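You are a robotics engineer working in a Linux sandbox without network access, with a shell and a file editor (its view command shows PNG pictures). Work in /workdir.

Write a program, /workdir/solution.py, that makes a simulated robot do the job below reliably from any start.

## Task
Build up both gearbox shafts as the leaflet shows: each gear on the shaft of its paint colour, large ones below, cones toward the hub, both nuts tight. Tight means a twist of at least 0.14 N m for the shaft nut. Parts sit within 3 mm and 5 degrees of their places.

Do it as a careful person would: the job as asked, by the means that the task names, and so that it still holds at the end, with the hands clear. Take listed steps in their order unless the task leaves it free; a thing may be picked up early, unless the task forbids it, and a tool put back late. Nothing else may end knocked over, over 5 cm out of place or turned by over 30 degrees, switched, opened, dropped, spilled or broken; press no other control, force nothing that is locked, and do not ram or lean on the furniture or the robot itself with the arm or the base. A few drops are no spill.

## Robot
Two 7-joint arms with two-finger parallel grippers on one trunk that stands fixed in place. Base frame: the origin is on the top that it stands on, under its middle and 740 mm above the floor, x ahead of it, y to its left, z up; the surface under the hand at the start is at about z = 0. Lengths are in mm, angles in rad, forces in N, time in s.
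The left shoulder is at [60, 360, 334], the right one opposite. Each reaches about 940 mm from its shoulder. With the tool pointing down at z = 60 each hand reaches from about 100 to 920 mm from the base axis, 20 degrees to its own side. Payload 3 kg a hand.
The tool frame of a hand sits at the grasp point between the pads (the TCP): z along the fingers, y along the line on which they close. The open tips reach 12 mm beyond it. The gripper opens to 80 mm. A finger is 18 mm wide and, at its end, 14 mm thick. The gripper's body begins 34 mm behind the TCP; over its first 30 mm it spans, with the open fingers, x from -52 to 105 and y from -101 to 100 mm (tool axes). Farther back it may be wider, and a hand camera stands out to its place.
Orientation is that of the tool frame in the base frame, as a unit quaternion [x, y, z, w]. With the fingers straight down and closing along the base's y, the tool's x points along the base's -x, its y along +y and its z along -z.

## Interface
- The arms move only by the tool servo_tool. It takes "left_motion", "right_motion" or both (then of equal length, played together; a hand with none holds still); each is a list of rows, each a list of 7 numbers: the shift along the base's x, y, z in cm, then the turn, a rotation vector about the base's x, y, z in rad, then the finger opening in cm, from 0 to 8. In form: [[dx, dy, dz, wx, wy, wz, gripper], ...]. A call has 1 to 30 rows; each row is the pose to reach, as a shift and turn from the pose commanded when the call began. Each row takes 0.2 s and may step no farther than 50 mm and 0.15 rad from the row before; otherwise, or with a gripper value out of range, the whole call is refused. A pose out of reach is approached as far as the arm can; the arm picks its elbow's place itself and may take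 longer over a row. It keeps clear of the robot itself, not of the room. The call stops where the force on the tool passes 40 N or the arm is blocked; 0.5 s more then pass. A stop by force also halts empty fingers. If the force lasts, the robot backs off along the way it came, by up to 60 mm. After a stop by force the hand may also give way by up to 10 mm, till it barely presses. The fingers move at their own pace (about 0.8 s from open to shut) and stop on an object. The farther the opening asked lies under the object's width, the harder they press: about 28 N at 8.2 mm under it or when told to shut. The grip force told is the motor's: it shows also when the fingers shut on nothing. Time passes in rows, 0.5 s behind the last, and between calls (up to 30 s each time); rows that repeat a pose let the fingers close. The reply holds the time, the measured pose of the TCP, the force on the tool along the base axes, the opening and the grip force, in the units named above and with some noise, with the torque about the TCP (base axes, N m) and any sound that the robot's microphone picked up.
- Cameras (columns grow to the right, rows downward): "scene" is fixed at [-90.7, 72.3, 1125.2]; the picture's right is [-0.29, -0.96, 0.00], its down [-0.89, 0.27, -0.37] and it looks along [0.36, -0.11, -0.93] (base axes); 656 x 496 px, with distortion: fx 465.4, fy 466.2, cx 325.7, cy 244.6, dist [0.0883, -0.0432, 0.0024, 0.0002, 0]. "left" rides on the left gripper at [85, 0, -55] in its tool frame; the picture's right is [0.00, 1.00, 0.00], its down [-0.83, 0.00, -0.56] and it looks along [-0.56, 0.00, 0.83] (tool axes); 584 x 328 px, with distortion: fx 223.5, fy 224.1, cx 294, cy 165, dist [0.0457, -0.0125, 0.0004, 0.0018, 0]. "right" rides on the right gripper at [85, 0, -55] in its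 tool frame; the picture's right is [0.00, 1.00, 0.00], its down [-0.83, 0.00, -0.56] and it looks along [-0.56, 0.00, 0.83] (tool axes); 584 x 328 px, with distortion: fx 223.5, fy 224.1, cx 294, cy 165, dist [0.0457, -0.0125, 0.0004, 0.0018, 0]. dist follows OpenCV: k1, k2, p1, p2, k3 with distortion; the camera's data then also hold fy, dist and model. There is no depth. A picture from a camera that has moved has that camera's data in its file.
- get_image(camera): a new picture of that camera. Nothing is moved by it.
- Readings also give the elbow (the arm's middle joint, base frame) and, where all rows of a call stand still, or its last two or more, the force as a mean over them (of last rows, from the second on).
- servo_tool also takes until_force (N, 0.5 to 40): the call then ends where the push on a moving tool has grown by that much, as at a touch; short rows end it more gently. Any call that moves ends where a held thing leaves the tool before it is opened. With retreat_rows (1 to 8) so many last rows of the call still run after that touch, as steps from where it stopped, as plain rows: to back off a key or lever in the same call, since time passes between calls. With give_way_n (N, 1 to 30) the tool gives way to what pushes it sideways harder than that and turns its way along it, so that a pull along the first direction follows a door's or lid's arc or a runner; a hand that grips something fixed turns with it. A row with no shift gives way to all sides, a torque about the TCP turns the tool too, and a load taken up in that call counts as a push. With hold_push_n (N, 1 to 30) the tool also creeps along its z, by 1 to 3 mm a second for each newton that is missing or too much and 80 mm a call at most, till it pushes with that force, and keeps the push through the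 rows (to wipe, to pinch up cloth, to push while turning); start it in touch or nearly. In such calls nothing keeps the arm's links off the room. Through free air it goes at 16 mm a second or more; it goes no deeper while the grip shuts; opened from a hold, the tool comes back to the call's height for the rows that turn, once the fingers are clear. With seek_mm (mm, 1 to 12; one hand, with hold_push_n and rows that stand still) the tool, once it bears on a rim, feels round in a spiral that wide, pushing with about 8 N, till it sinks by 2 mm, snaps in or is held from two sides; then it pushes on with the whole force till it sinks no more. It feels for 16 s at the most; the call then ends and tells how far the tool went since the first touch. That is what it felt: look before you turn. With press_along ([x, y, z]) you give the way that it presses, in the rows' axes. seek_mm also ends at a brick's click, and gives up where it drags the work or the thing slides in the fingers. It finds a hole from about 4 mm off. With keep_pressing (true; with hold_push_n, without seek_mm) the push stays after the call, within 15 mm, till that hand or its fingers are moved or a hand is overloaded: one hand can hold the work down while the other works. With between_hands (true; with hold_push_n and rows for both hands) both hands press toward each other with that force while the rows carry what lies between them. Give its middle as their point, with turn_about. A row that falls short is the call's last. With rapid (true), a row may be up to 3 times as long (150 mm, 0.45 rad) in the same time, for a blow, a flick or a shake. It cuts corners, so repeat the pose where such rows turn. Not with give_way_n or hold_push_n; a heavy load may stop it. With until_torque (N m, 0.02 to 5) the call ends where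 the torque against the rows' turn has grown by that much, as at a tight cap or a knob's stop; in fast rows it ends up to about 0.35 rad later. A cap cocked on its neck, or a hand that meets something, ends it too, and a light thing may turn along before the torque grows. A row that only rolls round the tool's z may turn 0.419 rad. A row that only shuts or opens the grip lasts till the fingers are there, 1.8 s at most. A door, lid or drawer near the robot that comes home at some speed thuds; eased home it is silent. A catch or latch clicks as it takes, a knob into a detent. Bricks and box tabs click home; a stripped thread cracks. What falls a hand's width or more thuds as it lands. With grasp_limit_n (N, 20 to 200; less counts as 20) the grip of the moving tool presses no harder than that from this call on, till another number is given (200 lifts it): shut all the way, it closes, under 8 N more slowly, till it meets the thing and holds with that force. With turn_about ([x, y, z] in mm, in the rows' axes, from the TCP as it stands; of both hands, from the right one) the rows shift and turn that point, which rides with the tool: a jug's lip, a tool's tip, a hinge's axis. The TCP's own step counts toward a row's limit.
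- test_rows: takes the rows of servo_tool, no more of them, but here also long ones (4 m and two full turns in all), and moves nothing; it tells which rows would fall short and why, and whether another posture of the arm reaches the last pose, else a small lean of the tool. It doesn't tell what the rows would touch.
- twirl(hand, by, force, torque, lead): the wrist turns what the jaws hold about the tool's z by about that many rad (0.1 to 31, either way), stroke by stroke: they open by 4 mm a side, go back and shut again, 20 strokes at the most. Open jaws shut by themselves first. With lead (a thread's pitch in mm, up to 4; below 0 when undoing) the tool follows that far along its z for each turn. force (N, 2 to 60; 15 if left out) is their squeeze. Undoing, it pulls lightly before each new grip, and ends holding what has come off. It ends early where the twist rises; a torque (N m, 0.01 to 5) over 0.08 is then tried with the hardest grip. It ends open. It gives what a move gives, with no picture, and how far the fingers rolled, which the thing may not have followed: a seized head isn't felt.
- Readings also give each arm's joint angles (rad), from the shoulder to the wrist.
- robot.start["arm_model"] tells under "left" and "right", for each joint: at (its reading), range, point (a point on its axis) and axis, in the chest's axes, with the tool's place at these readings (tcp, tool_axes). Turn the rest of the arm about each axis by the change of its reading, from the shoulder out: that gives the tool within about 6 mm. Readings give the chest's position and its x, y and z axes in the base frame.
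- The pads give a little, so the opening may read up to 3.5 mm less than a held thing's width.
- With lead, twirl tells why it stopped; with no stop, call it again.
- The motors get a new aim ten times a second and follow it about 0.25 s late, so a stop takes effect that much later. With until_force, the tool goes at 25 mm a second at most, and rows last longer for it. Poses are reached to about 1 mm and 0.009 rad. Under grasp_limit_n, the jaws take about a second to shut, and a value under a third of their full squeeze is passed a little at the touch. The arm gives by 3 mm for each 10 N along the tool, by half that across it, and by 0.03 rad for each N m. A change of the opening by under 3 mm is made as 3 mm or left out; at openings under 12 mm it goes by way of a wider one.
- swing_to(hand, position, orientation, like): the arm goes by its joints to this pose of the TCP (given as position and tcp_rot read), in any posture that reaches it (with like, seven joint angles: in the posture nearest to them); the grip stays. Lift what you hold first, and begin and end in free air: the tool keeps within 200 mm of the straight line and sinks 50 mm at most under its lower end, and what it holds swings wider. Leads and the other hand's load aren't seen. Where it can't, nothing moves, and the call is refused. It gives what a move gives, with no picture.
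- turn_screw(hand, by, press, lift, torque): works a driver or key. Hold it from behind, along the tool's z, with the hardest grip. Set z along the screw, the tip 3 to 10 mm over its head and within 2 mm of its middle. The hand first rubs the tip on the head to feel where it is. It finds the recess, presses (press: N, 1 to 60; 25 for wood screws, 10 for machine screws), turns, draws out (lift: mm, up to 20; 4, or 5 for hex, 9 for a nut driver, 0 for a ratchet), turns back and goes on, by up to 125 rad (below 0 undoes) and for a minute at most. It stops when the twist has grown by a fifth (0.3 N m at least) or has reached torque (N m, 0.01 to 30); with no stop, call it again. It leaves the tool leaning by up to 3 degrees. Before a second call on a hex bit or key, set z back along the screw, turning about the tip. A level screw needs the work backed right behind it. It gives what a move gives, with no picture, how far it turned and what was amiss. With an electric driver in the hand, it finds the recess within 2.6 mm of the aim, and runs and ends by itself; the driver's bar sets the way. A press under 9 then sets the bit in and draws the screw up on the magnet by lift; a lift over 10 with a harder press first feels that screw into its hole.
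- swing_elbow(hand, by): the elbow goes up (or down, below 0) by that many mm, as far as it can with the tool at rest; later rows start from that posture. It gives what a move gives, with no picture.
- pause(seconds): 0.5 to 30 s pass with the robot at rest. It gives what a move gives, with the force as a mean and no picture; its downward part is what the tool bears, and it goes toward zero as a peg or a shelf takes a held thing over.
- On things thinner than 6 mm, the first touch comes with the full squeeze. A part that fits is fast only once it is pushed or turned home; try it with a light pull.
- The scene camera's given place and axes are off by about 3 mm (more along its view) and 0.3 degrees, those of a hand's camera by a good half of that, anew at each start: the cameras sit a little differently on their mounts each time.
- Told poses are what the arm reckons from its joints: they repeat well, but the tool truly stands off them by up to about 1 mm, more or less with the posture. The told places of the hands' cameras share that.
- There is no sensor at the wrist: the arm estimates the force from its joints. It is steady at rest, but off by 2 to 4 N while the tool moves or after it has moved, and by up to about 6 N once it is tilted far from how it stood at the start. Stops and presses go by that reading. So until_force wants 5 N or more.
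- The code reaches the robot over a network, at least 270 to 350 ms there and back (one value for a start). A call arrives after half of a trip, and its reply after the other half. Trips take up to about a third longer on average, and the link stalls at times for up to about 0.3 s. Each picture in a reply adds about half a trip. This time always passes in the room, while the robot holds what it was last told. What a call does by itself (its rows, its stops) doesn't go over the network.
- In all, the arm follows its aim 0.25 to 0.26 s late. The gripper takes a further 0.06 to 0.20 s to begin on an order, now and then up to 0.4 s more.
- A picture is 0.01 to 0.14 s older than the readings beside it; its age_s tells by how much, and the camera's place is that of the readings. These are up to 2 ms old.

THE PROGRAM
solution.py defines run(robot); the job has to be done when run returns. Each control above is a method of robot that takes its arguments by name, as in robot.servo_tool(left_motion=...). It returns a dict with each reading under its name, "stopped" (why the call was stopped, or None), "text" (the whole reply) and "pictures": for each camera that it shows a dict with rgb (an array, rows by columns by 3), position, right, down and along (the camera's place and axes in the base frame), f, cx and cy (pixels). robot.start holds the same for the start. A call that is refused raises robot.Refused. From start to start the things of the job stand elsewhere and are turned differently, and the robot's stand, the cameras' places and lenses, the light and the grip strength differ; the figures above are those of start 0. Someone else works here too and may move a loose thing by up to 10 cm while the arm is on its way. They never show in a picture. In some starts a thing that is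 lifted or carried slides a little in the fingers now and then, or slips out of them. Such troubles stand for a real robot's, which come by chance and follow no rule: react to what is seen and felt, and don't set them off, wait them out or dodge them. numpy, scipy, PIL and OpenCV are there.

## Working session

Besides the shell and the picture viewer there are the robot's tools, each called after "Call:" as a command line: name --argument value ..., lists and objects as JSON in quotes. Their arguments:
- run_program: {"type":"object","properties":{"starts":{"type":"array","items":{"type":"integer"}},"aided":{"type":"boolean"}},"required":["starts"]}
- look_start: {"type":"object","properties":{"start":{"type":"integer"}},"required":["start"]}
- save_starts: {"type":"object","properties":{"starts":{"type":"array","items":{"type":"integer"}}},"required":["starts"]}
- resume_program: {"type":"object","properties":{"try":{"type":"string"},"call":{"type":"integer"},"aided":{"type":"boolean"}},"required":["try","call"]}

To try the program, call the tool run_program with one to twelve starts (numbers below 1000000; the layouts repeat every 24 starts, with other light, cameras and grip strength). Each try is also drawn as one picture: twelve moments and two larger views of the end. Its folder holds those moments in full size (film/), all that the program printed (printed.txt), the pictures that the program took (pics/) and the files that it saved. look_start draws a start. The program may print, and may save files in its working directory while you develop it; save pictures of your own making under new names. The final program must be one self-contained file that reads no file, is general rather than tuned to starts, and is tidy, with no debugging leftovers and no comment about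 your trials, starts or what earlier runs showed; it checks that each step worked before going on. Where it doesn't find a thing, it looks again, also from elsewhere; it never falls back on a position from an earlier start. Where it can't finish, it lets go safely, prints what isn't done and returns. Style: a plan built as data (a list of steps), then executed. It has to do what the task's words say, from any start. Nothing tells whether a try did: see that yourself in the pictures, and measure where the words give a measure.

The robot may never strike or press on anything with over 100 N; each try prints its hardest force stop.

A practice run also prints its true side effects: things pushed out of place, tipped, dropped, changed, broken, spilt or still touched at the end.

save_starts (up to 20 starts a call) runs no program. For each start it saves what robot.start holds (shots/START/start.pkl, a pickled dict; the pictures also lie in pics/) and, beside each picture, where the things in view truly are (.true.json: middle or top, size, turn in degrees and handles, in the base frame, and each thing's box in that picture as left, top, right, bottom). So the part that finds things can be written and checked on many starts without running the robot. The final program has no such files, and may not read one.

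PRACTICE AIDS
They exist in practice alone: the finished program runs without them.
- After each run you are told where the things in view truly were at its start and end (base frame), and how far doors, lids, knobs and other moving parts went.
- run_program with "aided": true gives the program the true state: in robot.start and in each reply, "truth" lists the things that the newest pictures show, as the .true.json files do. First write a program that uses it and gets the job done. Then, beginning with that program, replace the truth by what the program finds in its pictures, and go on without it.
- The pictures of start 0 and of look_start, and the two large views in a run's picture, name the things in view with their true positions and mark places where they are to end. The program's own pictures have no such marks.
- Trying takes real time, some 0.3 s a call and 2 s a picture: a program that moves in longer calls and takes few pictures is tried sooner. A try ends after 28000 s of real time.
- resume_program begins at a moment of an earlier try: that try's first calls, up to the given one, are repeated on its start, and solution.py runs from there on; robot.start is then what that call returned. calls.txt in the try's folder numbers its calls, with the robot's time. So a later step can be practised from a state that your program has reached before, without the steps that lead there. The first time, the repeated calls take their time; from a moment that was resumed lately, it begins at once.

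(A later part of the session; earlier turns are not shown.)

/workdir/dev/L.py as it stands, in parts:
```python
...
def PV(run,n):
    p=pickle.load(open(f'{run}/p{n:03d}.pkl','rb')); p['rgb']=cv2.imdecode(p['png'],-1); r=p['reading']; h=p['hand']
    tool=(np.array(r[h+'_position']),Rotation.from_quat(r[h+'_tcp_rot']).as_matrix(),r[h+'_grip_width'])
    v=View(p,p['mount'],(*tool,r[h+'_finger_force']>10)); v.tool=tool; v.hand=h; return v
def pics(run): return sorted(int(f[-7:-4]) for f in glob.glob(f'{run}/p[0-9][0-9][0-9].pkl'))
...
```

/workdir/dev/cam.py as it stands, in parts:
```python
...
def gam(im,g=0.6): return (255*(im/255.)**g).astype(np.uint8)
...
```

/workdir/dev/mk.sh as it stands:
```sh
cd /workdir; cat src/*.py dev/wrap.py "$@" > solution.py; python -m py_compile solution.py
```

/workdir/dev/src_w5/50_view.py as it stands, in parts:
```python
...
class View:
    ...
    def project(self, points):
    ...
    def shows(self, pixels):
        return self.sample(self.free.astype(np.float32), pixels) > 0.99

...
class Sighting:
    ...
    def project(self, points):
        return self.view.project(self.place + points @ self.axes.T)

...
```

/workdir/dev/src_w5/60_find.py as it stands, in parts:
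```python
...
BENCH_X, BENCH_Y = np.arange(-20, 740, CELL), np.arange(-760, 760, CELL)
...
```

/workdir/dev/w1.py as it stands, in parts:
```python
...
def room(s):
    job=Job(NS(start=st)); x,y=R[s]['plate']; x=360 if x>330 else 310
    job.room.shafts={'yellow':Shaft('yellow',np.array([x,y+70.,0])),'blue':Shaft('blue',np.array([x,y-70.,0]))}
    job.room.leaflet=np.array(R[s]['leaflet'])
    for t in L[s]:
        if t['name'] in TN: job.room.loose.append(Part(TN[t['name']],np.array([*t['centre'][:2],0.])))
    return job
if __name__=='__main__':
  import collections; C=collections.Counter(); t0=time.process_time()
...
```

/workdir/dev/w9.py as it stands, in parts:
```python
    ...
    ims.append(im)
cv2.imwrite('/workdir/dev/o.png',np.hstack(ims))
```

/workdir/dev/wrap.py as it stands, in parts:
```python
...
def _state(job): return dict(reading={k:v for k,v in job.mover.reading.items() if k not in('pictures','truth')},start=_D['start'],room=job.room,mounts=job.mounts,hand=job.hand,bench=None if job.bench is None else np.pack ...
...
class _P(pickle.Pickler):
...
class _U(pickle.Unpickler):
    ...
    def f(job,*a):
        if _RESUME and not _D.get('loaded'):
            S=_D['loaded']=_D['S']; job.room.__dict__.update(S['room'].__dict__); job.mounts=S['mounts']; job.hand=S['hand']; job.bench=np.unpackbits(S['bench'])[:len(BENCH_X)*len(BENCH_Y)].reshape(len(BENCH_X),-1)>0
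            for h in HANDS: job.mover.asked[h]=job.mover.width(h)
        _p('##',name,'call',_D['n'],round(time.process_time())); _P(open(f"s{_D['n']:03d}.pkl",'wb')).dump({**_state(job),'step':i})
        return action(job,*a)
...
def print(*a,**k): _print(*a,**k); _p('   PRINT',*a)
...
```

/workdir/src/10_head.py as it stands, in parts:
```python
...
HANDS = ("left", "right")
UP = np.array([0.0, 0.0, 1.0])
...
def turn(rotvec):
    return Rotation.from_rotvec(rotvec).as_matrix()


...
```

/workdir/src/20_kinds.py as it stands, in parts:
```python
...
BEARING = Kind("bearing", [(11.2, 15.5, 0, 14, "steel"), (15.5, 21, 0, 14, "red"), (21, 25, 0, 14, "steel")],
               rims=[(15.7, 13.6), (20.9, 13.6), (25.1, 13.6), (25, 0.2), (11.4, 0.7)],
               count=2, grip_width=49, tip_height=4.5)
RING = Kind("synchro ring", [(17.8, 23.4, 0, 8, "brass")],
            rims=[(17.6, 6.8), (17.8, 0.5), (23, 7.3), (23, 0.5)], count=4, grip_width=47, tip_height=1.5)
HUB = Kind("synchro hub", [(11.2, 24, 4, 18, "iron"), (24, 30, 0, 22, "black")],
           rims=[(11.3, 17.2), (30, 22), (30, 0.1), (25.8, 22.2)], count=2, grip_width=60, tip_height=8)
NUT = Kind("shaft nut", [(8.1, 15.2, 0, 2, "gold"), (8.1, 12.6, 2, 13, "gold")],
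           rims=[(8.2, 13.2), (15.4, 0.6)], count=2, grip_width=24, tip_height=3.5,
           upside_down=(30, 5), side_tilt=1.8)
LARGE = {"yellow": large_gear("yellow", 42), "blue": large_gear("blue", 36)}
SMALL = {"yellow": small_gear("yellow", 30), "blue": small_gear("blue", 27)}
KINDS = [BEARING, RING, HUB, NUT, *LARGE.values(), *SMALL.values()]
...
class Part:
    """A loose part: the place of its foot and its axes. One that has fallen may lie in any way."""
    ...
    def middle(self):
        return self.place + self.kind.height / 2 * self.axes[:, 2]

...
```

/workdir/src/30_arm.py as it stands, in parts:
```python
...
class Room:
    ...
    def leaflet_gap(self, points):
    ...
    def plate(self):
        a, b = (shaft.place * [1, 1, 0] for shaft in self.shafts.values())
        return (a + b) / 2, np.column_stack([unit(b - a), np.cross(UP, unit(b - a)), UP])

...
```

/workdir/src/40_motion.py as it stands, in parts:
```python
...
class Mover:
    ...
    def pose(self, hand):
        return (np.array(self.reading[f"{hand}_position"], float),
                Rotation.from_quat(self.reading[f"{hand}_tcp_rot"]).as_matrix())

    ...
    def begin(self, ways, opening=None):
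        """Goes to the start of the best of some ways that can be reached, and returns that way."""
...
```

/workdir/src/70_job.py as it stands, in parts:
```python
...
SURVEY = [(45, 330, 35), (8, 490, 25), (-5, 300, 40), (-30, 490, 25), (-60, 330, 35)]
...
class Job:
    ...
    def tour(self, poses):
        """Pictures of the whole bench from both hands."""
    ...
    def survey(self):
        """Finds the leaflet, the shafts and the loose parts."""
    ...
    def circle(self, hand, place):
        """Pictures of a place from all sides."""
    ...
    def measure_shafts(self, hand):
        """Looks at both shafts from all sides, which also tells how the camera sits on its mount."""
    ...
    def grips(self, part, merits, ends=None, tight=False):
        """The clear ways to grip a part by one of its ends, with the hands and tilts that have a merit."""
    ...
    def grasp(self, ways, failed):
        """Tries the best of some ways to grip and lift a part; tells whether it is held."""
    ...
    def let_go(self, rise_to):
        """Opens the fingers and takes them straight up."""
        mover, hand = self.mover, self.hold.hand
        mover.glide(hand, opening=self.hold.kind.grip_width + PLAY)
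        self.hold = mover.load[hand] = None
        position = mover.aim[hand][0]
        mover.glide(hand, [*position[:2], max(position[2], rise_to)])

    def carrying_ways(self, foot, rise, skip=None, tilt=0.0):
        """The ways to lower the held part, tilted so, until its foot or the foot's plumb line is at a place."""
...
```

```bash
cd /workdir && cat > dev/x3.py <<'E'
TN={'ball bearing':BEARING,'brass synchro ring':RING,'synchro hub':HUB,'shaft nut':NUT,**{f'large {c} marked gear':LARGE[c] for c in LARGE},**{f'small {c} marked gear':SMALL[c] for c in SMALL}}
def run(robot):
    _D['start']={k:v for k,v in robot.start.items() if k not in('pictures','truth')}
    job=Job(robot); m=job.mover; rng=np.random.default_rng(int(abs(robot.start['left_position'][0])*10))
    job.survey()
    for h in HANDS: job.measure_shafts(h)
    parts=list(job.room.loose); rng.shuffle(parts); nr=0
    for part in parts:
        if part not in job.room.loose: continue
        if part.kind is RING:
            nr+=1
            if nr>2: continue
        try:
            ways=job.grips(part,{h:{0.0:0} for h in HANDS})
            if not ways or not job.grasp(ways,[]): continue
            hand=job.hold.hand; mid,ax=job.room.plate()
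            for _ in range(200):
                if rng.random()<0.5: target=mid+ax@(rng.uniform(-1,1,3)*[150,85,0])
                else: target=np.array([rng.uniform(220,520),rng.uniform(-300,300),0])
                if min(np.linalg.norm(target-p.middle()*[1,1,0]) for p in job.room.loose)<85 or job.room.leaflet_gap(target)<70: continue
                if min(np.linalg.norm(target-s.place) for s in job.room.shafts.values())<55: continue
                tilt=rng.choice([0.3,0.6,0.9,1.2])
                ways=job.carrying_ways(target+rng.uniform(110,160)*UP,0,None,tilt)
                if ways: break
            try: m.begin(ways)
            except Trouble: pass
            near=m.pose(hand)[0]; job.let_go(120)
            n0=_D['n']; S=_state(job); f=io.BytesIO(); 
            views=job.circle(hand,near); n1=_D['n']
            def mine(views): return [t for v in views for t in v.picture_truth if TN.get(t['name']) is part.kind and all(np.linalg.norm(np.array(t['centre'][:2])-p.middle()[:2])>12 for p in job.room.loose if p.kind is part.kind)]
            T=mine(views)
            if not T: T=mine(job.tour(SURVEY))
            _P(open(f'd{n0:03d}.pkl','wb')).dump({**S,'kind':part.kind,'near':near,'pics':(n0,n1,_D['n']),'true':T[0] if T else None})
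            print(part.kind.name,near[:2].round(),T and (T[0]['centre'],T[0]['tilt']))
            if T:
                a=turn([np.radians(min(T[0]['tilt'],180-T[0]['tilt'])),0,0])
                job.room.loose.append(Part(part.kind,np.array(T[0]['centre'])-part.kind.height/2*a[:,2],a,True))
        except Trouble as e:
            print('trouble',e)
            if job.hold: job.let_go(120)
_lk=Job.look
def _l(self,h):
    v=_lk(self,h); v.picture_truth=_D['truth']; return v
Job.look=_l
Job.survey=(lambda f:(lambda self: f(self) if not self.room.shafts else None))(Job.survey)
E
sh dev/mk.sh dev/x3.py
```

```text
(no output)
```

Call:
run_program --starts '[120,123,126,127,131,133]' --aided true

```text
start 120: the program ran to its end; ended at 808 s after 424 calls; force stops 0; side effects: gs big1 was dropped, not set down; gs hub1 was dropped, not set down; gs bearing1 was dropped, not set down; picture: runs/044_start120/film.png
truly, at the start (base frame, mm): ball bearing middle [132.0, 10.0, 7.0], turned 157.0 degrees; large yellow marked gear middle [381.0, 264.0, 14.0], turned 29.0 degrees; brass synchro ring middle [268.0, 225.0, 4.0], turned 156.0 degrees; synchro hub middle [594.0, 287.0, 11.0], turned -64.0 degrees; brass synchro ring middle [524.0, 33.0, 4.0], turned 161.0 degrees; small yellow marked gear middle [239.0, -451.0, 14.0], turned -46.0 degrees; ball bearing middle [553.0, -340.0, 7.0], turned -122.0 degrees; large blue marked gear middle [404.0, -253.0, 14.0], turned 43.0 degrees; brass synchro ring middle [259.0, -3.0, 4.0], turned -120.0 degrees; synchro hub middle [296.0, -249.0, 11.0], turned 114.0 degrees; brass synchro ring middle [142.0, -260.0, 4.0], turned -113.0 degrees; small blue marked gear middle [155.0, 248.0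, 14.0], turned -137.0 degrees; shaft nut middle [509.0, -39.0, 7.0], turned -142.0 degrees; shaft nut middle [208.0, -89.0, 7.0], turned -22.0 degrees; leaflet middle [677.0, -20.0, 133.0], turned -88.0 degrees
truly, at the end (base frame, mm): 
synchro ring [367.  20.] ([286.0, 7.0, 11.0], 17)
large yellow gear [414. 263.] []
synchro hub [380. 213.] ([239.0, 294.0, 11.0], 0)
synchro hub [308. 100.] []
shaft nut [ 303. -159.] []
bearing [403.  -1.] []
large blue gear [ 416. -205.] []
shaft nut [467. 265.] []
bearing [426.  35.] []

start 123: the program ran to its end; ended at 765 s after 389 calls; force stops 0; side effects: gs big0 on the floor; gs big1 on the floor; picture: runs/044_start123/film.png
truly, at the start (base frame, mm): ball bearing middle [200.0, 56.0, 7.0], turned 1.0 degrees; large yellow marked gear middle [328.0, 216.0, 14.0], turned -101.0 degrees; brass synchro ring middle [297.0, 466.0, 4.0], turned -145.0 degrees; synchro hub middle [477.0, 89.0, 11.0], turned 177.0 degrees; brass synchro ring middle [430.0, 209.0, 4.0], turned -140.0 degrees; small yellow marked gear middle [494.0, -366.0, 14.0], turned 157.0 degrees; ball bearing middle [474.0, -207.0, 7.0], turned 130.0 degrees; large blue marked gear middle [372.0, -468.0, 14.0], turned 23.0 degrees; brass synchro ring middle [331.0, -281.0, 4.0], turned -70.0 degrees; synchro hub middle [484.0, -7.0, 11.0], turned -113.0 degrees; brass synchro ring middle [172.0, -448.0, 4.0], turned 25.0 degrees; small blue marked gear middle [446.0, 328.0, 14.0], turned 164.0 degrees; shaft nut middle [174.0, 170.0, 7.0], turned 163.0 degrees; shaft nut middle [253.0, -299.0, 7.0], turned -166.0 degrees; leaflet middle [673.0, -49.0, 133.0], turned -94.0 degrees
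truly, at the end (base frame, mm): ball bearing middle [96.0, -146.0, 25.0], turned 82.0 degrees; brass synchro ring middle [297.0, 466.0, 4.0], turned -145.0 degrees; synchro hub middle [515.0, 195.0, 11.0], turned 58.0 degrees; brass synchro ring middle [430.0, 209.0, 4.0], turned -140.0 degrees; small yellow marked gear middle [186.0, -42.0, 14.0], turned 14.0 degrees; ball bearing middle [227.0, -5.0, 16.0], turned 161.0 degrees; brass synchro ring middle [331.0, -281.0, 4.0], turned -70.0 degrees; synchro hub middle [501.0, -118.0, 11.0], turned 135.0 degrees; brass synchro ring middle [172.0, -448.0, 4.0], turned 25.0 degrees; small blue marked gear middle [330.0, 18.0, 33.0], turned 51.0 degrees; shaft nut middle [213.0, 18.0, 7.0], turned 152.0 degrees; shaft nut middle [253.0, -299.0, 7.0], turned -166.0 degrees; leaflet middle [673.0, -49.0, 133.0], turned -94.0 degrees
synchro hub [421.  33.] ([515.0, 195.0, 11.0], 0)
small yellow gear [264.  -1.] []
large blue gear [281. -73.] []
small blue gear [387. -17.] []
shaft nut [271.  56.] []
large yellow gear [310. 124.] []
bearing [287.  44.] ([227.0, -4.0, 16.0], 21)
synchro hub [ 466. -167.] ([501.0, -118.0, 11.0], 0)
bearing [289. -80.] ([96.0, -146.0, 25.0], 90)

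start 126: the program ran to its end; ended at 853 s after 452 calls; force stops 0; side effects: gs bearing1 on the floor; gs bearing1 was dropped, not set down; gs hub1 was dropped, not set down; gs big0 was dropped, not set down; picture: runs/044_start126/film.png
truly, at the start (base frame, mm): ball bearing middle [184.0, 286.0, 7.0], turned -135.0 degrees; large yellow marked gear middle [427.0, 134.0, 14.0], turned 162.0 degrees; brass synchro ring middle [391.0, 235.0, 4.0], turned 116.0 degrees; synchro hub middle [269.0, 453.0, 11.0], turned 15.0 degrees; brass synchro ring middle [166.0, 507.0, 4.0], turned 19.0 degrees; small yellow marked gear middle [487.0, -296.0, 14.0], turned -5.0 degrees; ball bearing middle [406.0, -131.0, 7.0], turned 64.0 degrees; large blue marked gear middle [184.0, 42.0, 14.0], turned 179.0 degrees; brass synchro ring middle [486.0, -29.0, 4.0], turned 1.0 degrees; synchro hub middle [210.0, -131.0, 11.0], turned 130.0 degrees; brass synchro ring middle [364.0, -253.0, 4.0], turned -147.0 degrees; small blue marked gear middle [460.0, 319.0, 14.0], turned 72.0 degrees; shaft nut middle [265.0, 343.0, 7.0], turned 77.0 degrees; shaft nut middle [421.0, -13.0, 7.0], turned 130.0 degrees; leaflet middle [648.0, 35.0, 133.0], turned -88.0 degrees
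truly, at the end (base frame, mm): 
shaft nut [382. -17.] ([457.0, -109.0, 7.0], 0)
synchro hub [261.  97.] []
bearing [246. -62.] []
synchro ring [354.  60.] []
synchro ring [371. -52.] []
small blue gear [ 320. -129.] []
large yellow gear [393.  52.] []
large blue gear [233. -61.] []
small yellow gear [222.  52.] []

start 127: the program ran to its end; ended at 557 s after 279 calls; force stops 0; side effects: gs bearing0 was dropped, not set down; gs small0 was dropped, not set down; gs small1 was dropped, not set down; picture: runs/044_start127/film.png
truly, at the start (base frame, mm): ball bearing middle [485.0, 155.0, 7.0], turned -116.0 degrees; large yellow marked gear middle [161.0, 509.0, 14.0], turned -168.0 degrees; brass synchro ring middle [439.0, 507.0, 4.0], turned 153.0 degrees; synchro hub middle [309.0, 397.0, 11.0], turned -35.0 degrees; brass synchro ring middle [304.0, 531.0, 4.0], turned -68.0 degrees; small yellow marked gear middle [475.0, 45.0, 14.0], turned -158.0 degrees; ball bearing middle [462.0, -177.0, 7.0], turned -89.0 degrees; large blue marked gear middle [223.0, 8.0, 14.0], turned -174.0 degrees; brass synchro ring middle [252.0, -201.0, 4.0], turned 138.0 degrees; synchro hub middle [359.0, -181.0, 11.0], turned -135.0 degrees; brass synchro ring middle [289.0, -339.0, 4.0], turned -9.0 degrees; small blue marked gear middle [513.0, 341.0, 14.0], turned -176.0 degrees; shaft nut middle [247.0, 99.0, 7.0], turned -164.0 degrees; shaft nut middle [552.0, -19.0, 7.0], turned -127.0 degrees; leaflet middle [705.0, 160.0, 133.0], turned -89.0 degrees
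truly, at the end (base frame, mm): ball bearing middle [478.0, 201.0, 7.0], turned 13.0 degrees; large yellow marked gear middle [161.0, 509.0, 14.0], turned -168.0 degrees; brass synchro ring middle [428.0, -22.0, 11.0], turned 59.0 degrees; synchro hub middle [309.0, 397.0, 11.0], turned -35.0 degrees; brass synchro ring middle [304.0, 531.0, 4.0], turned -68.0 degrees; small yellow marked gear middle [174.0, 279.0, 22.0], turned 122.0 degrees; ball bearing middle [484.0, -123.0, 7.0], turned -102.0 degrees; brass synchro ring middle [252.0, -201.0, 4.0], turned 138.0 degrees; synchro hub middle [186.0, 325.0, 11.0], turned 138.0 degrees; brass synchro ring middle [289.0, -339.0, 4.0], turned -9.0 degrees; small blue marked gear middle [404.0, -273.0, 14.0], turned -133.0 degrees; shaft nut middle [289.0, 130.0, 7.0], turned 144.0 degrees; shaft nut middle [381.0, -159.0, 7.0], turned -147.0 degrees; leaflet middle [705.0, 160.0, 133.0], turned -89.0 degrees
synchro ring [438. -42.] ([428.0, -22.0, 11.0], 163)
synchro hub [286. 295.] ([222.0, 298.0, 11.0], 0)
bearing [496. -91.] ([484.0, -123.0, 7.0], 0)
shaft nut [294. 128.] ([289.0, 130.0, 7.0], 0)
small yellow gear [334. 240.] ([174.0, 279.0, 22.0], 48)
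shaft nut [ 373. -145.] ([381.0, -159.0, 7.0], 0)
bearing [458. 209.] ([478.0, 201.0, 7.0], 0)
small blue gear [ 410. -274.] ([404.0, -273.0, 14.0], 0)
large blue gear [314. -28.] ([14.0, -120.0, 14.0], 0)

start 131: the program ran to its end; ended at 567 s after 291 calls; force stops 0; side effects: gs big1 was dropped, not set down; gs small1 was dropped, not set down; gs hub1 was dropped, not set down; picture: runs/044_start131/film.png
truly, at the start (base frame, mm): ball bearing middle [294.0, 190.0, 7.0], turned 162.0 degrees; brass synchro ring middle [224.0, 291.0, 4.0], turned 127.0 degrees; synchro hub middle [433.0, 424.0, 11.0], turned 49.0 degrees; brass synchro ring middle [284.0, 377.0, 4.0], turned 44.0 degrees; small yellow marked gear middle [440.0, 50.0, 14.0], turned -49.0 degrees; ball bearing middle [265.0, -470.0, 7.0], turned -149.0 degrees; brass synchro ring middle [491.0, -52.0, 4.0], turned -139.0 degrees; synchro hub middle [204.0, -213.0, 11.0], turned -20.0 degrees; brass synchro ring middle [383.0, -262.0, 4.0], turned 36.0 degrees; small blue marked gear middle [550.0, 352.0, 14.0], turned 164.0 degrees; shaft nut middle [421.0, 212.0, 7.0], turned -94.0 degrees; shaft nut middle [392.0, -187.0, 7.0], turned 121.0 degrees; leaflet middle [660.0, -81.0, 133.0], turned -95.0 degrees
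truly, at the end (base frame, mm): 
bearing [310. 122.] ([260.0, 83.0, 7.0], 0)
shaft nut [ 446. -152.] ([339.0, -234.0, 7.0], 0)
synchro ring [ 375. -134.] ([258.0, -168.0, 4.0], 180)
small blue gear [387. 132.] ([279.0, 237.0, 14.0], 180)
large yellow gear [ 404. -112.] ([348.0, -234.0, 14.0], 0)
shaft nut [408. 139.] ([255.0, 129.0, 7.0], 180)
large blue gear [366. 145.] ([316.0, 250.0, 29.0], 27)
synchro hub [ 346. -154.] ([180.0, 25.0, 11.0], 0)
synchro hub [ 412. -119.] []

start 133: the program ran to its end; ended at 875 s after 474 calls; force stops 0; side effects: gs hub0 was dropped, not set down; gs small1 was dropped, not set down; gs big1 was dropped, not set down; picture: runs/044_start133/film.png
truly, at the start (base frame, mm): ball bearing middle [223.0, 125.0, 7.0], turned 15.0 degrees; large yellow marked gear middle [343.0, 118.0, 14.0], turned 83.0 degrees; brass synchro ring middle [177.0, 8.0, 4.0], turned 105.0 degrees; synchro hub middle [260.0, -57.0, 11.0], turned 73.0 degrees; brass synchro ring middle [302.0, 248.0, 4.0], turned -31.0 degrees; small yellow marked gear middle [152.0, -127.0, 14.0], turned -147.0 degrees; ball bearing middle [274.0, -578.0, 7.0], turned 144.0 degrees; large blue marked gear middle [510.0, 23.0, 14.0], turned -153.0 degrees; brass synchro ring middle [460.0, -375.0, 4.0], turned 103.0 degrees; synchro hub middle [206.0, -233.0, 11.0], turned 0.0 degrees; brass synchro ring middle [447.0, -477.0, 4.0], turned 9.0 degrees; small blue marked gear middle [498.0, 173.0, 14.0], turned -60.0 degrees; shaft nut middle [225.0, 243.0, 7.0], turned 31.0 degrees; shaft nut middle [395.0, -349.0, 7.0], turned 16.0 degrees; leaflet middle [694.0, -81.0, 133.0], turned -88.0 degrees
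truly, at the end (base frame, mm): 
large blue gear [ 345. -233.] []
small yellow gear [415.  12.] []
bearing [ 450. -100.] []
synchro ring [ 437. -129.] []
shaft nut [ 426. -149.] []
large yellow gear [329. 124.] []
synchro ring [384. -82.] []
small blue gear [417.  21.] []
synchro hub [479. 141.] []
```

```bash
cd /workdir && python - <<'E'
import sys; sys.path.insert(0,'dev')
from L import *
for run in ('runs/044_start133','runs/044_start120','runs/044_start123'):
    print([(n,len(pickle.load(open(f'{run}/p{n:03d}.pkl','rb'))['truth'] or [])) for n in pics(run)][20:75])
E
sed -n 75,110p runs/044_start133/log.txt | cut -c1-200
```

```text
[(50, 15), (52, 15), (54, 15), (56, 15), (58, 16), (60, 15), (62, 15), (64, 15), (66, 15), (68, 16), (74, 15), (83, 0), (85, 0), (87, 0), (89, 0), (91, 0), (93, 0), (96, 0), (98, 0), (100, 0), (102, 0), (104, 0), (108, 0), (110, 0), (112, 0), (114, 0), (120, 0), (129, 0), (131, 0), (133, 0), (135, 0), (137, 0), (139, 0), (141, 0), (143, 0), (145, 0), (147, 0), (149, 0), (153, 0), (155, 0), (157, 0), (159, 0), (165, 0), (175, 0), (177, 0), (179, 0), (181, 0), (183, 0), (185, 0), (187, 0), (189, 0), (191, 0), (193, 0), (195, 0), (199, 0)]
[(50, 15), (52, 15), (54, 15), (56, 15), (58, 16), (60, 15), (62, 15), (64, 15), (66, 15), (68, 15), (72, 15), (82, 15), (84, 15), (86, 15), (88, 15), (90, 16), (92, 15), (101, 0), (103, 0), (105, 0), (107, 0), (109, 0), (111, 0), (114, 0), (116, 0), (118, 0), (120, 0), (122, 0), (126, 0), (128, 0), (130, 0), (132, 0), (138, 0), (147, 15), (149, 15), (151, 15), (153, 15), (155, 15), (159, 14), (163, 15), (172, 0), (174, 0), (176, 0), (178, 0), (180, 0), (182, 0), (184, 0), (186, 0), (188, 0), (190, 0), (192, 0), (196, 0), (198, 0), (200, 0), (202, 0)]
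[(50, 15), (52, 15), (54, 15), (56, 15), (58, 16), (60, 15), (62, 15), (64, 15), (66, 15), (68, 15), (74, 15), (84, 15), (86, 15), (88, 15), (90, 15), (92, 15), (97, 15), (107, 0), (109, 0), (111, 0), (113, 0), (115, 0), (117, 0), (119, 0), (121, 0), (123, 0), (125, 0), (127, 0), (131, 0), (133, 0), (135, 0), (137, 0), (142, 0), (152, 0), (154, 0), (156, 0), (158, 0), (160, 0), (162, 0), (164, 0), (166, 0), (168, 0), (170, 0), (172, 0), (176, 0), (178, 0), (180, 0), (182, 0), (187, 0), (196, 0), (198, 0), (200, 0), (202, 0), (204, 0), (206, 0)]
     58 pic [ 85.31   0.64 -55.31]
     59  128.6 swing_ r [359.3 -20.5 165.1] [ 0.1 -0.2  1.5] 80.1   
   way 3 right 60 yaw -32 tilt 0 [ 0.85  0.01 -0.    2.55 -0.    0.58  1.4 ] 
     60 pic [ 85.32   0.61 -55.16]
     61  131.9 swing_ r [360.4 -20.7 164.9] [0.7 0.2 1.6] 80.1   
   way 3 right 61 yaw 49 tilt 0 [ 0.85  0.01 -0.    2.55 -0.    0.58 -0.  ] [-0.13 -0.    0.13  0.   -0.   -0.    0.  ]
     62 pic [ 85.13   1.01 -55.38]
     63  135.3 swing_ r [360.4 -20.4 164.6] [-1.  -0.9  2. ] 80.1   
   way 3 right 61 yaw 129 tilt 0 [ 0.85  0.01 -0.    2.55 -0.    0.58 -1.4 ] [-0.16  0.    0.16 -0.    0.    0.   -0.01]
     64 pic [ 84.85   0.85 -55.61]
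     65  138.6 swing_ r [360.1 -19.9 164.5] [-0.3 -1.4  1.6] 80.1   
   way 3 right 60 yaw -151 tilt 0 [ 0.85  0.01 -0.    2.55 -0.    0.58 -2.8 ] [-0.19  0.    0.19 -0.   -0.    0.    0.  ]
     66 pic [ 85.27   0.59 -55.27]
     67  143.8 swing_ r [360.1 -20.3 230.3] [0.7 0.9 0.3] 80.1   
   way 3 right 61 yaw 49 tilt 0 [ 0.85 -0.13 -0.    2.51 -0.    0.76 -0.  ] 
     68 pic [ 85.36   0.61 -55.14]
   cal 10 [-1.97 -0.38  2.05] [-6.13  2.8   3.15] [359.59 -19.55   0.18] [ 359.65 -159.61    0.18] 0.86
     69  147.9 swing_ r [ 592.4 -581.9  448.5] [ 1.7 -0.4  3.5] 80.1   
     70  150.3 swing_ r [ 237.  -816.6  368.3] [0.  1.3 0.4] 80.1   
     71  151.5 servo_ l [237.  815.8 368.3] [-0.6  0.3 -0.7] 61.9   
     72  155.0 swing_ l [567.2 473.5 289.5] [-0.1 -1.1 -0.5] 61.9   
     73  157.2 swing_ l [507.2  25.7  82. ] [ 1.7  0.4 -0.2] 61.9   
   way 48 left 44 yaw -30 tilt 0 [ 0.64  0.45  0.    2.19 -0.    0.5   0.12] 
     74 pic [ 85.97   1.09 -53.4 ]
   found 1 [('blue gear', 510, 24, 0.88)]
   loc large blue gear 0.89 [510.1   22.87   0.  ] [('rked gear', [510.0, 23.0, 14.0], 0, [0.0, 27.0])]
     75  161.3 servo_ l [509.6  23.9  26.9] [ 0.5  0.6 -1.1] 61.9   
     76  163.2 servo_ l [509.6  23.9  26.9] [-0.5  0.7 -0.4] 45.5   
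     77  165.3 servo_ l [508.4  26.   82.2] [ 0.  -0.1 -4.9] 45.5   
     78  167.1 swing_ l [ 498.7 -150.   183.1] [-0.8  0.3 -4.7] 45.5   
     79  169.0 swing_ l [ 345.  -233.1  172.5] [-0.1  0.9 -4.1] 45.5   
   way 24 left 61 yaw -64 tilt 17 [ 1.12  0.69  0.    1.44 -0.    1.32  0.  ] 
     80  170.2 servo_ l [ 345.4 -233.1  172.9] [0.  0.5 0.7] 61.6   
     81  171.2 servo_ l [ 345.4 -233.   172.6] [-0.1  0.7  0.9] 61.6   
     82  174.1 swing_ l [ 345.  -233.3  165.1] [ 0.6  0.5 -0.6] 61.6   
   way 2 left 60 yaw 16 tilt 0 [ 1.12  0.52  0.    1.78 -0.    0.84  1.4 ] 
```

```bash
cd /workdir && cat > dev/D.py <<'E'
from L import *
class U(pickle.Unpickler):
    def persistent_load(s,p):
        if p[0]=='kind': return [k for k in KINDS if k.name==p[1]][0]
        return globals()[p[0]](**{k:v for k,v in p[1].items() if k in globals()[p[0]].__dataclass_fields__})
def cases(pat='runs/044*'):
    for f in sorted(glob.glob(f'/workdir/{pat}/d[0-9]*.pkl')):
        S=U(open(f,'rb')).load(); run=os.path.dirname(f); S['run']=run; S['id']=run[-3:]+f[-8:-4]
        S['bench']=np.unpackbits(S['bench'])[:len(BENCH_X)*len(BENCH_Y)].reshape(len(BENCH_X),-1)>0
        a,b,c=S['pics']; S['circle']=[n for n in pics(run) if a<n<=b]; S['tour']=[n for n in pics(run) if b<n<=c]
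        yield S
def crop(v,c,size=220,mm=130):
    u=v.project(c); d=np.linalg.norm(c-v.centre); k=size/(mm/d*224); M=np.array([[k,0,size/2-k*u[0]],[0,k,size/2-k*u[1]]])
    return gam(cv2.warpAffine(v.rgb.astype(np.uint8)[:,:,::-1].copy(),M,(size,size),flags=cv2.INTER_CUBIC),0.8),M
def best_views(V,c,n=2):
    ok=[v for v in V if v.shows(v.project(c+np.array([[0,0,0],[25,0,0],[-25,0,0],[0,25,0],[0,-25,0]]))).all()]
    return sorted(ok,key=lambda v:np.linalg.norm(v.centre-c))[:n]
def sheet(ims,cols,f='/workdir/dev/o.png'):
    ims=ims+[ims[0]*0]*(-len(ims)%cols); cv2.imwrite(f,np.vstack([np.hstack(ims[i:i+cols]) for i in range(0,len(ims),cols)]))
if __name__=='__main__':
    ims=[]
    for S in cases():
        t=S['true']
        if t and t['tilt']>5:
            c=np.array(t['centre']); V=[PV(S['run'],n) for n in S['circle']]
            for v in best_views(V,c):
                im,_=crop(v,c); cv2.putText(im,f"{S['id']} {t['tilt']}",(3,14),0,0.5,(0,255,255),1); ims.append(im)
    sheet(ims,6)
E
python dev/D.py
```

```text
(no output)
```

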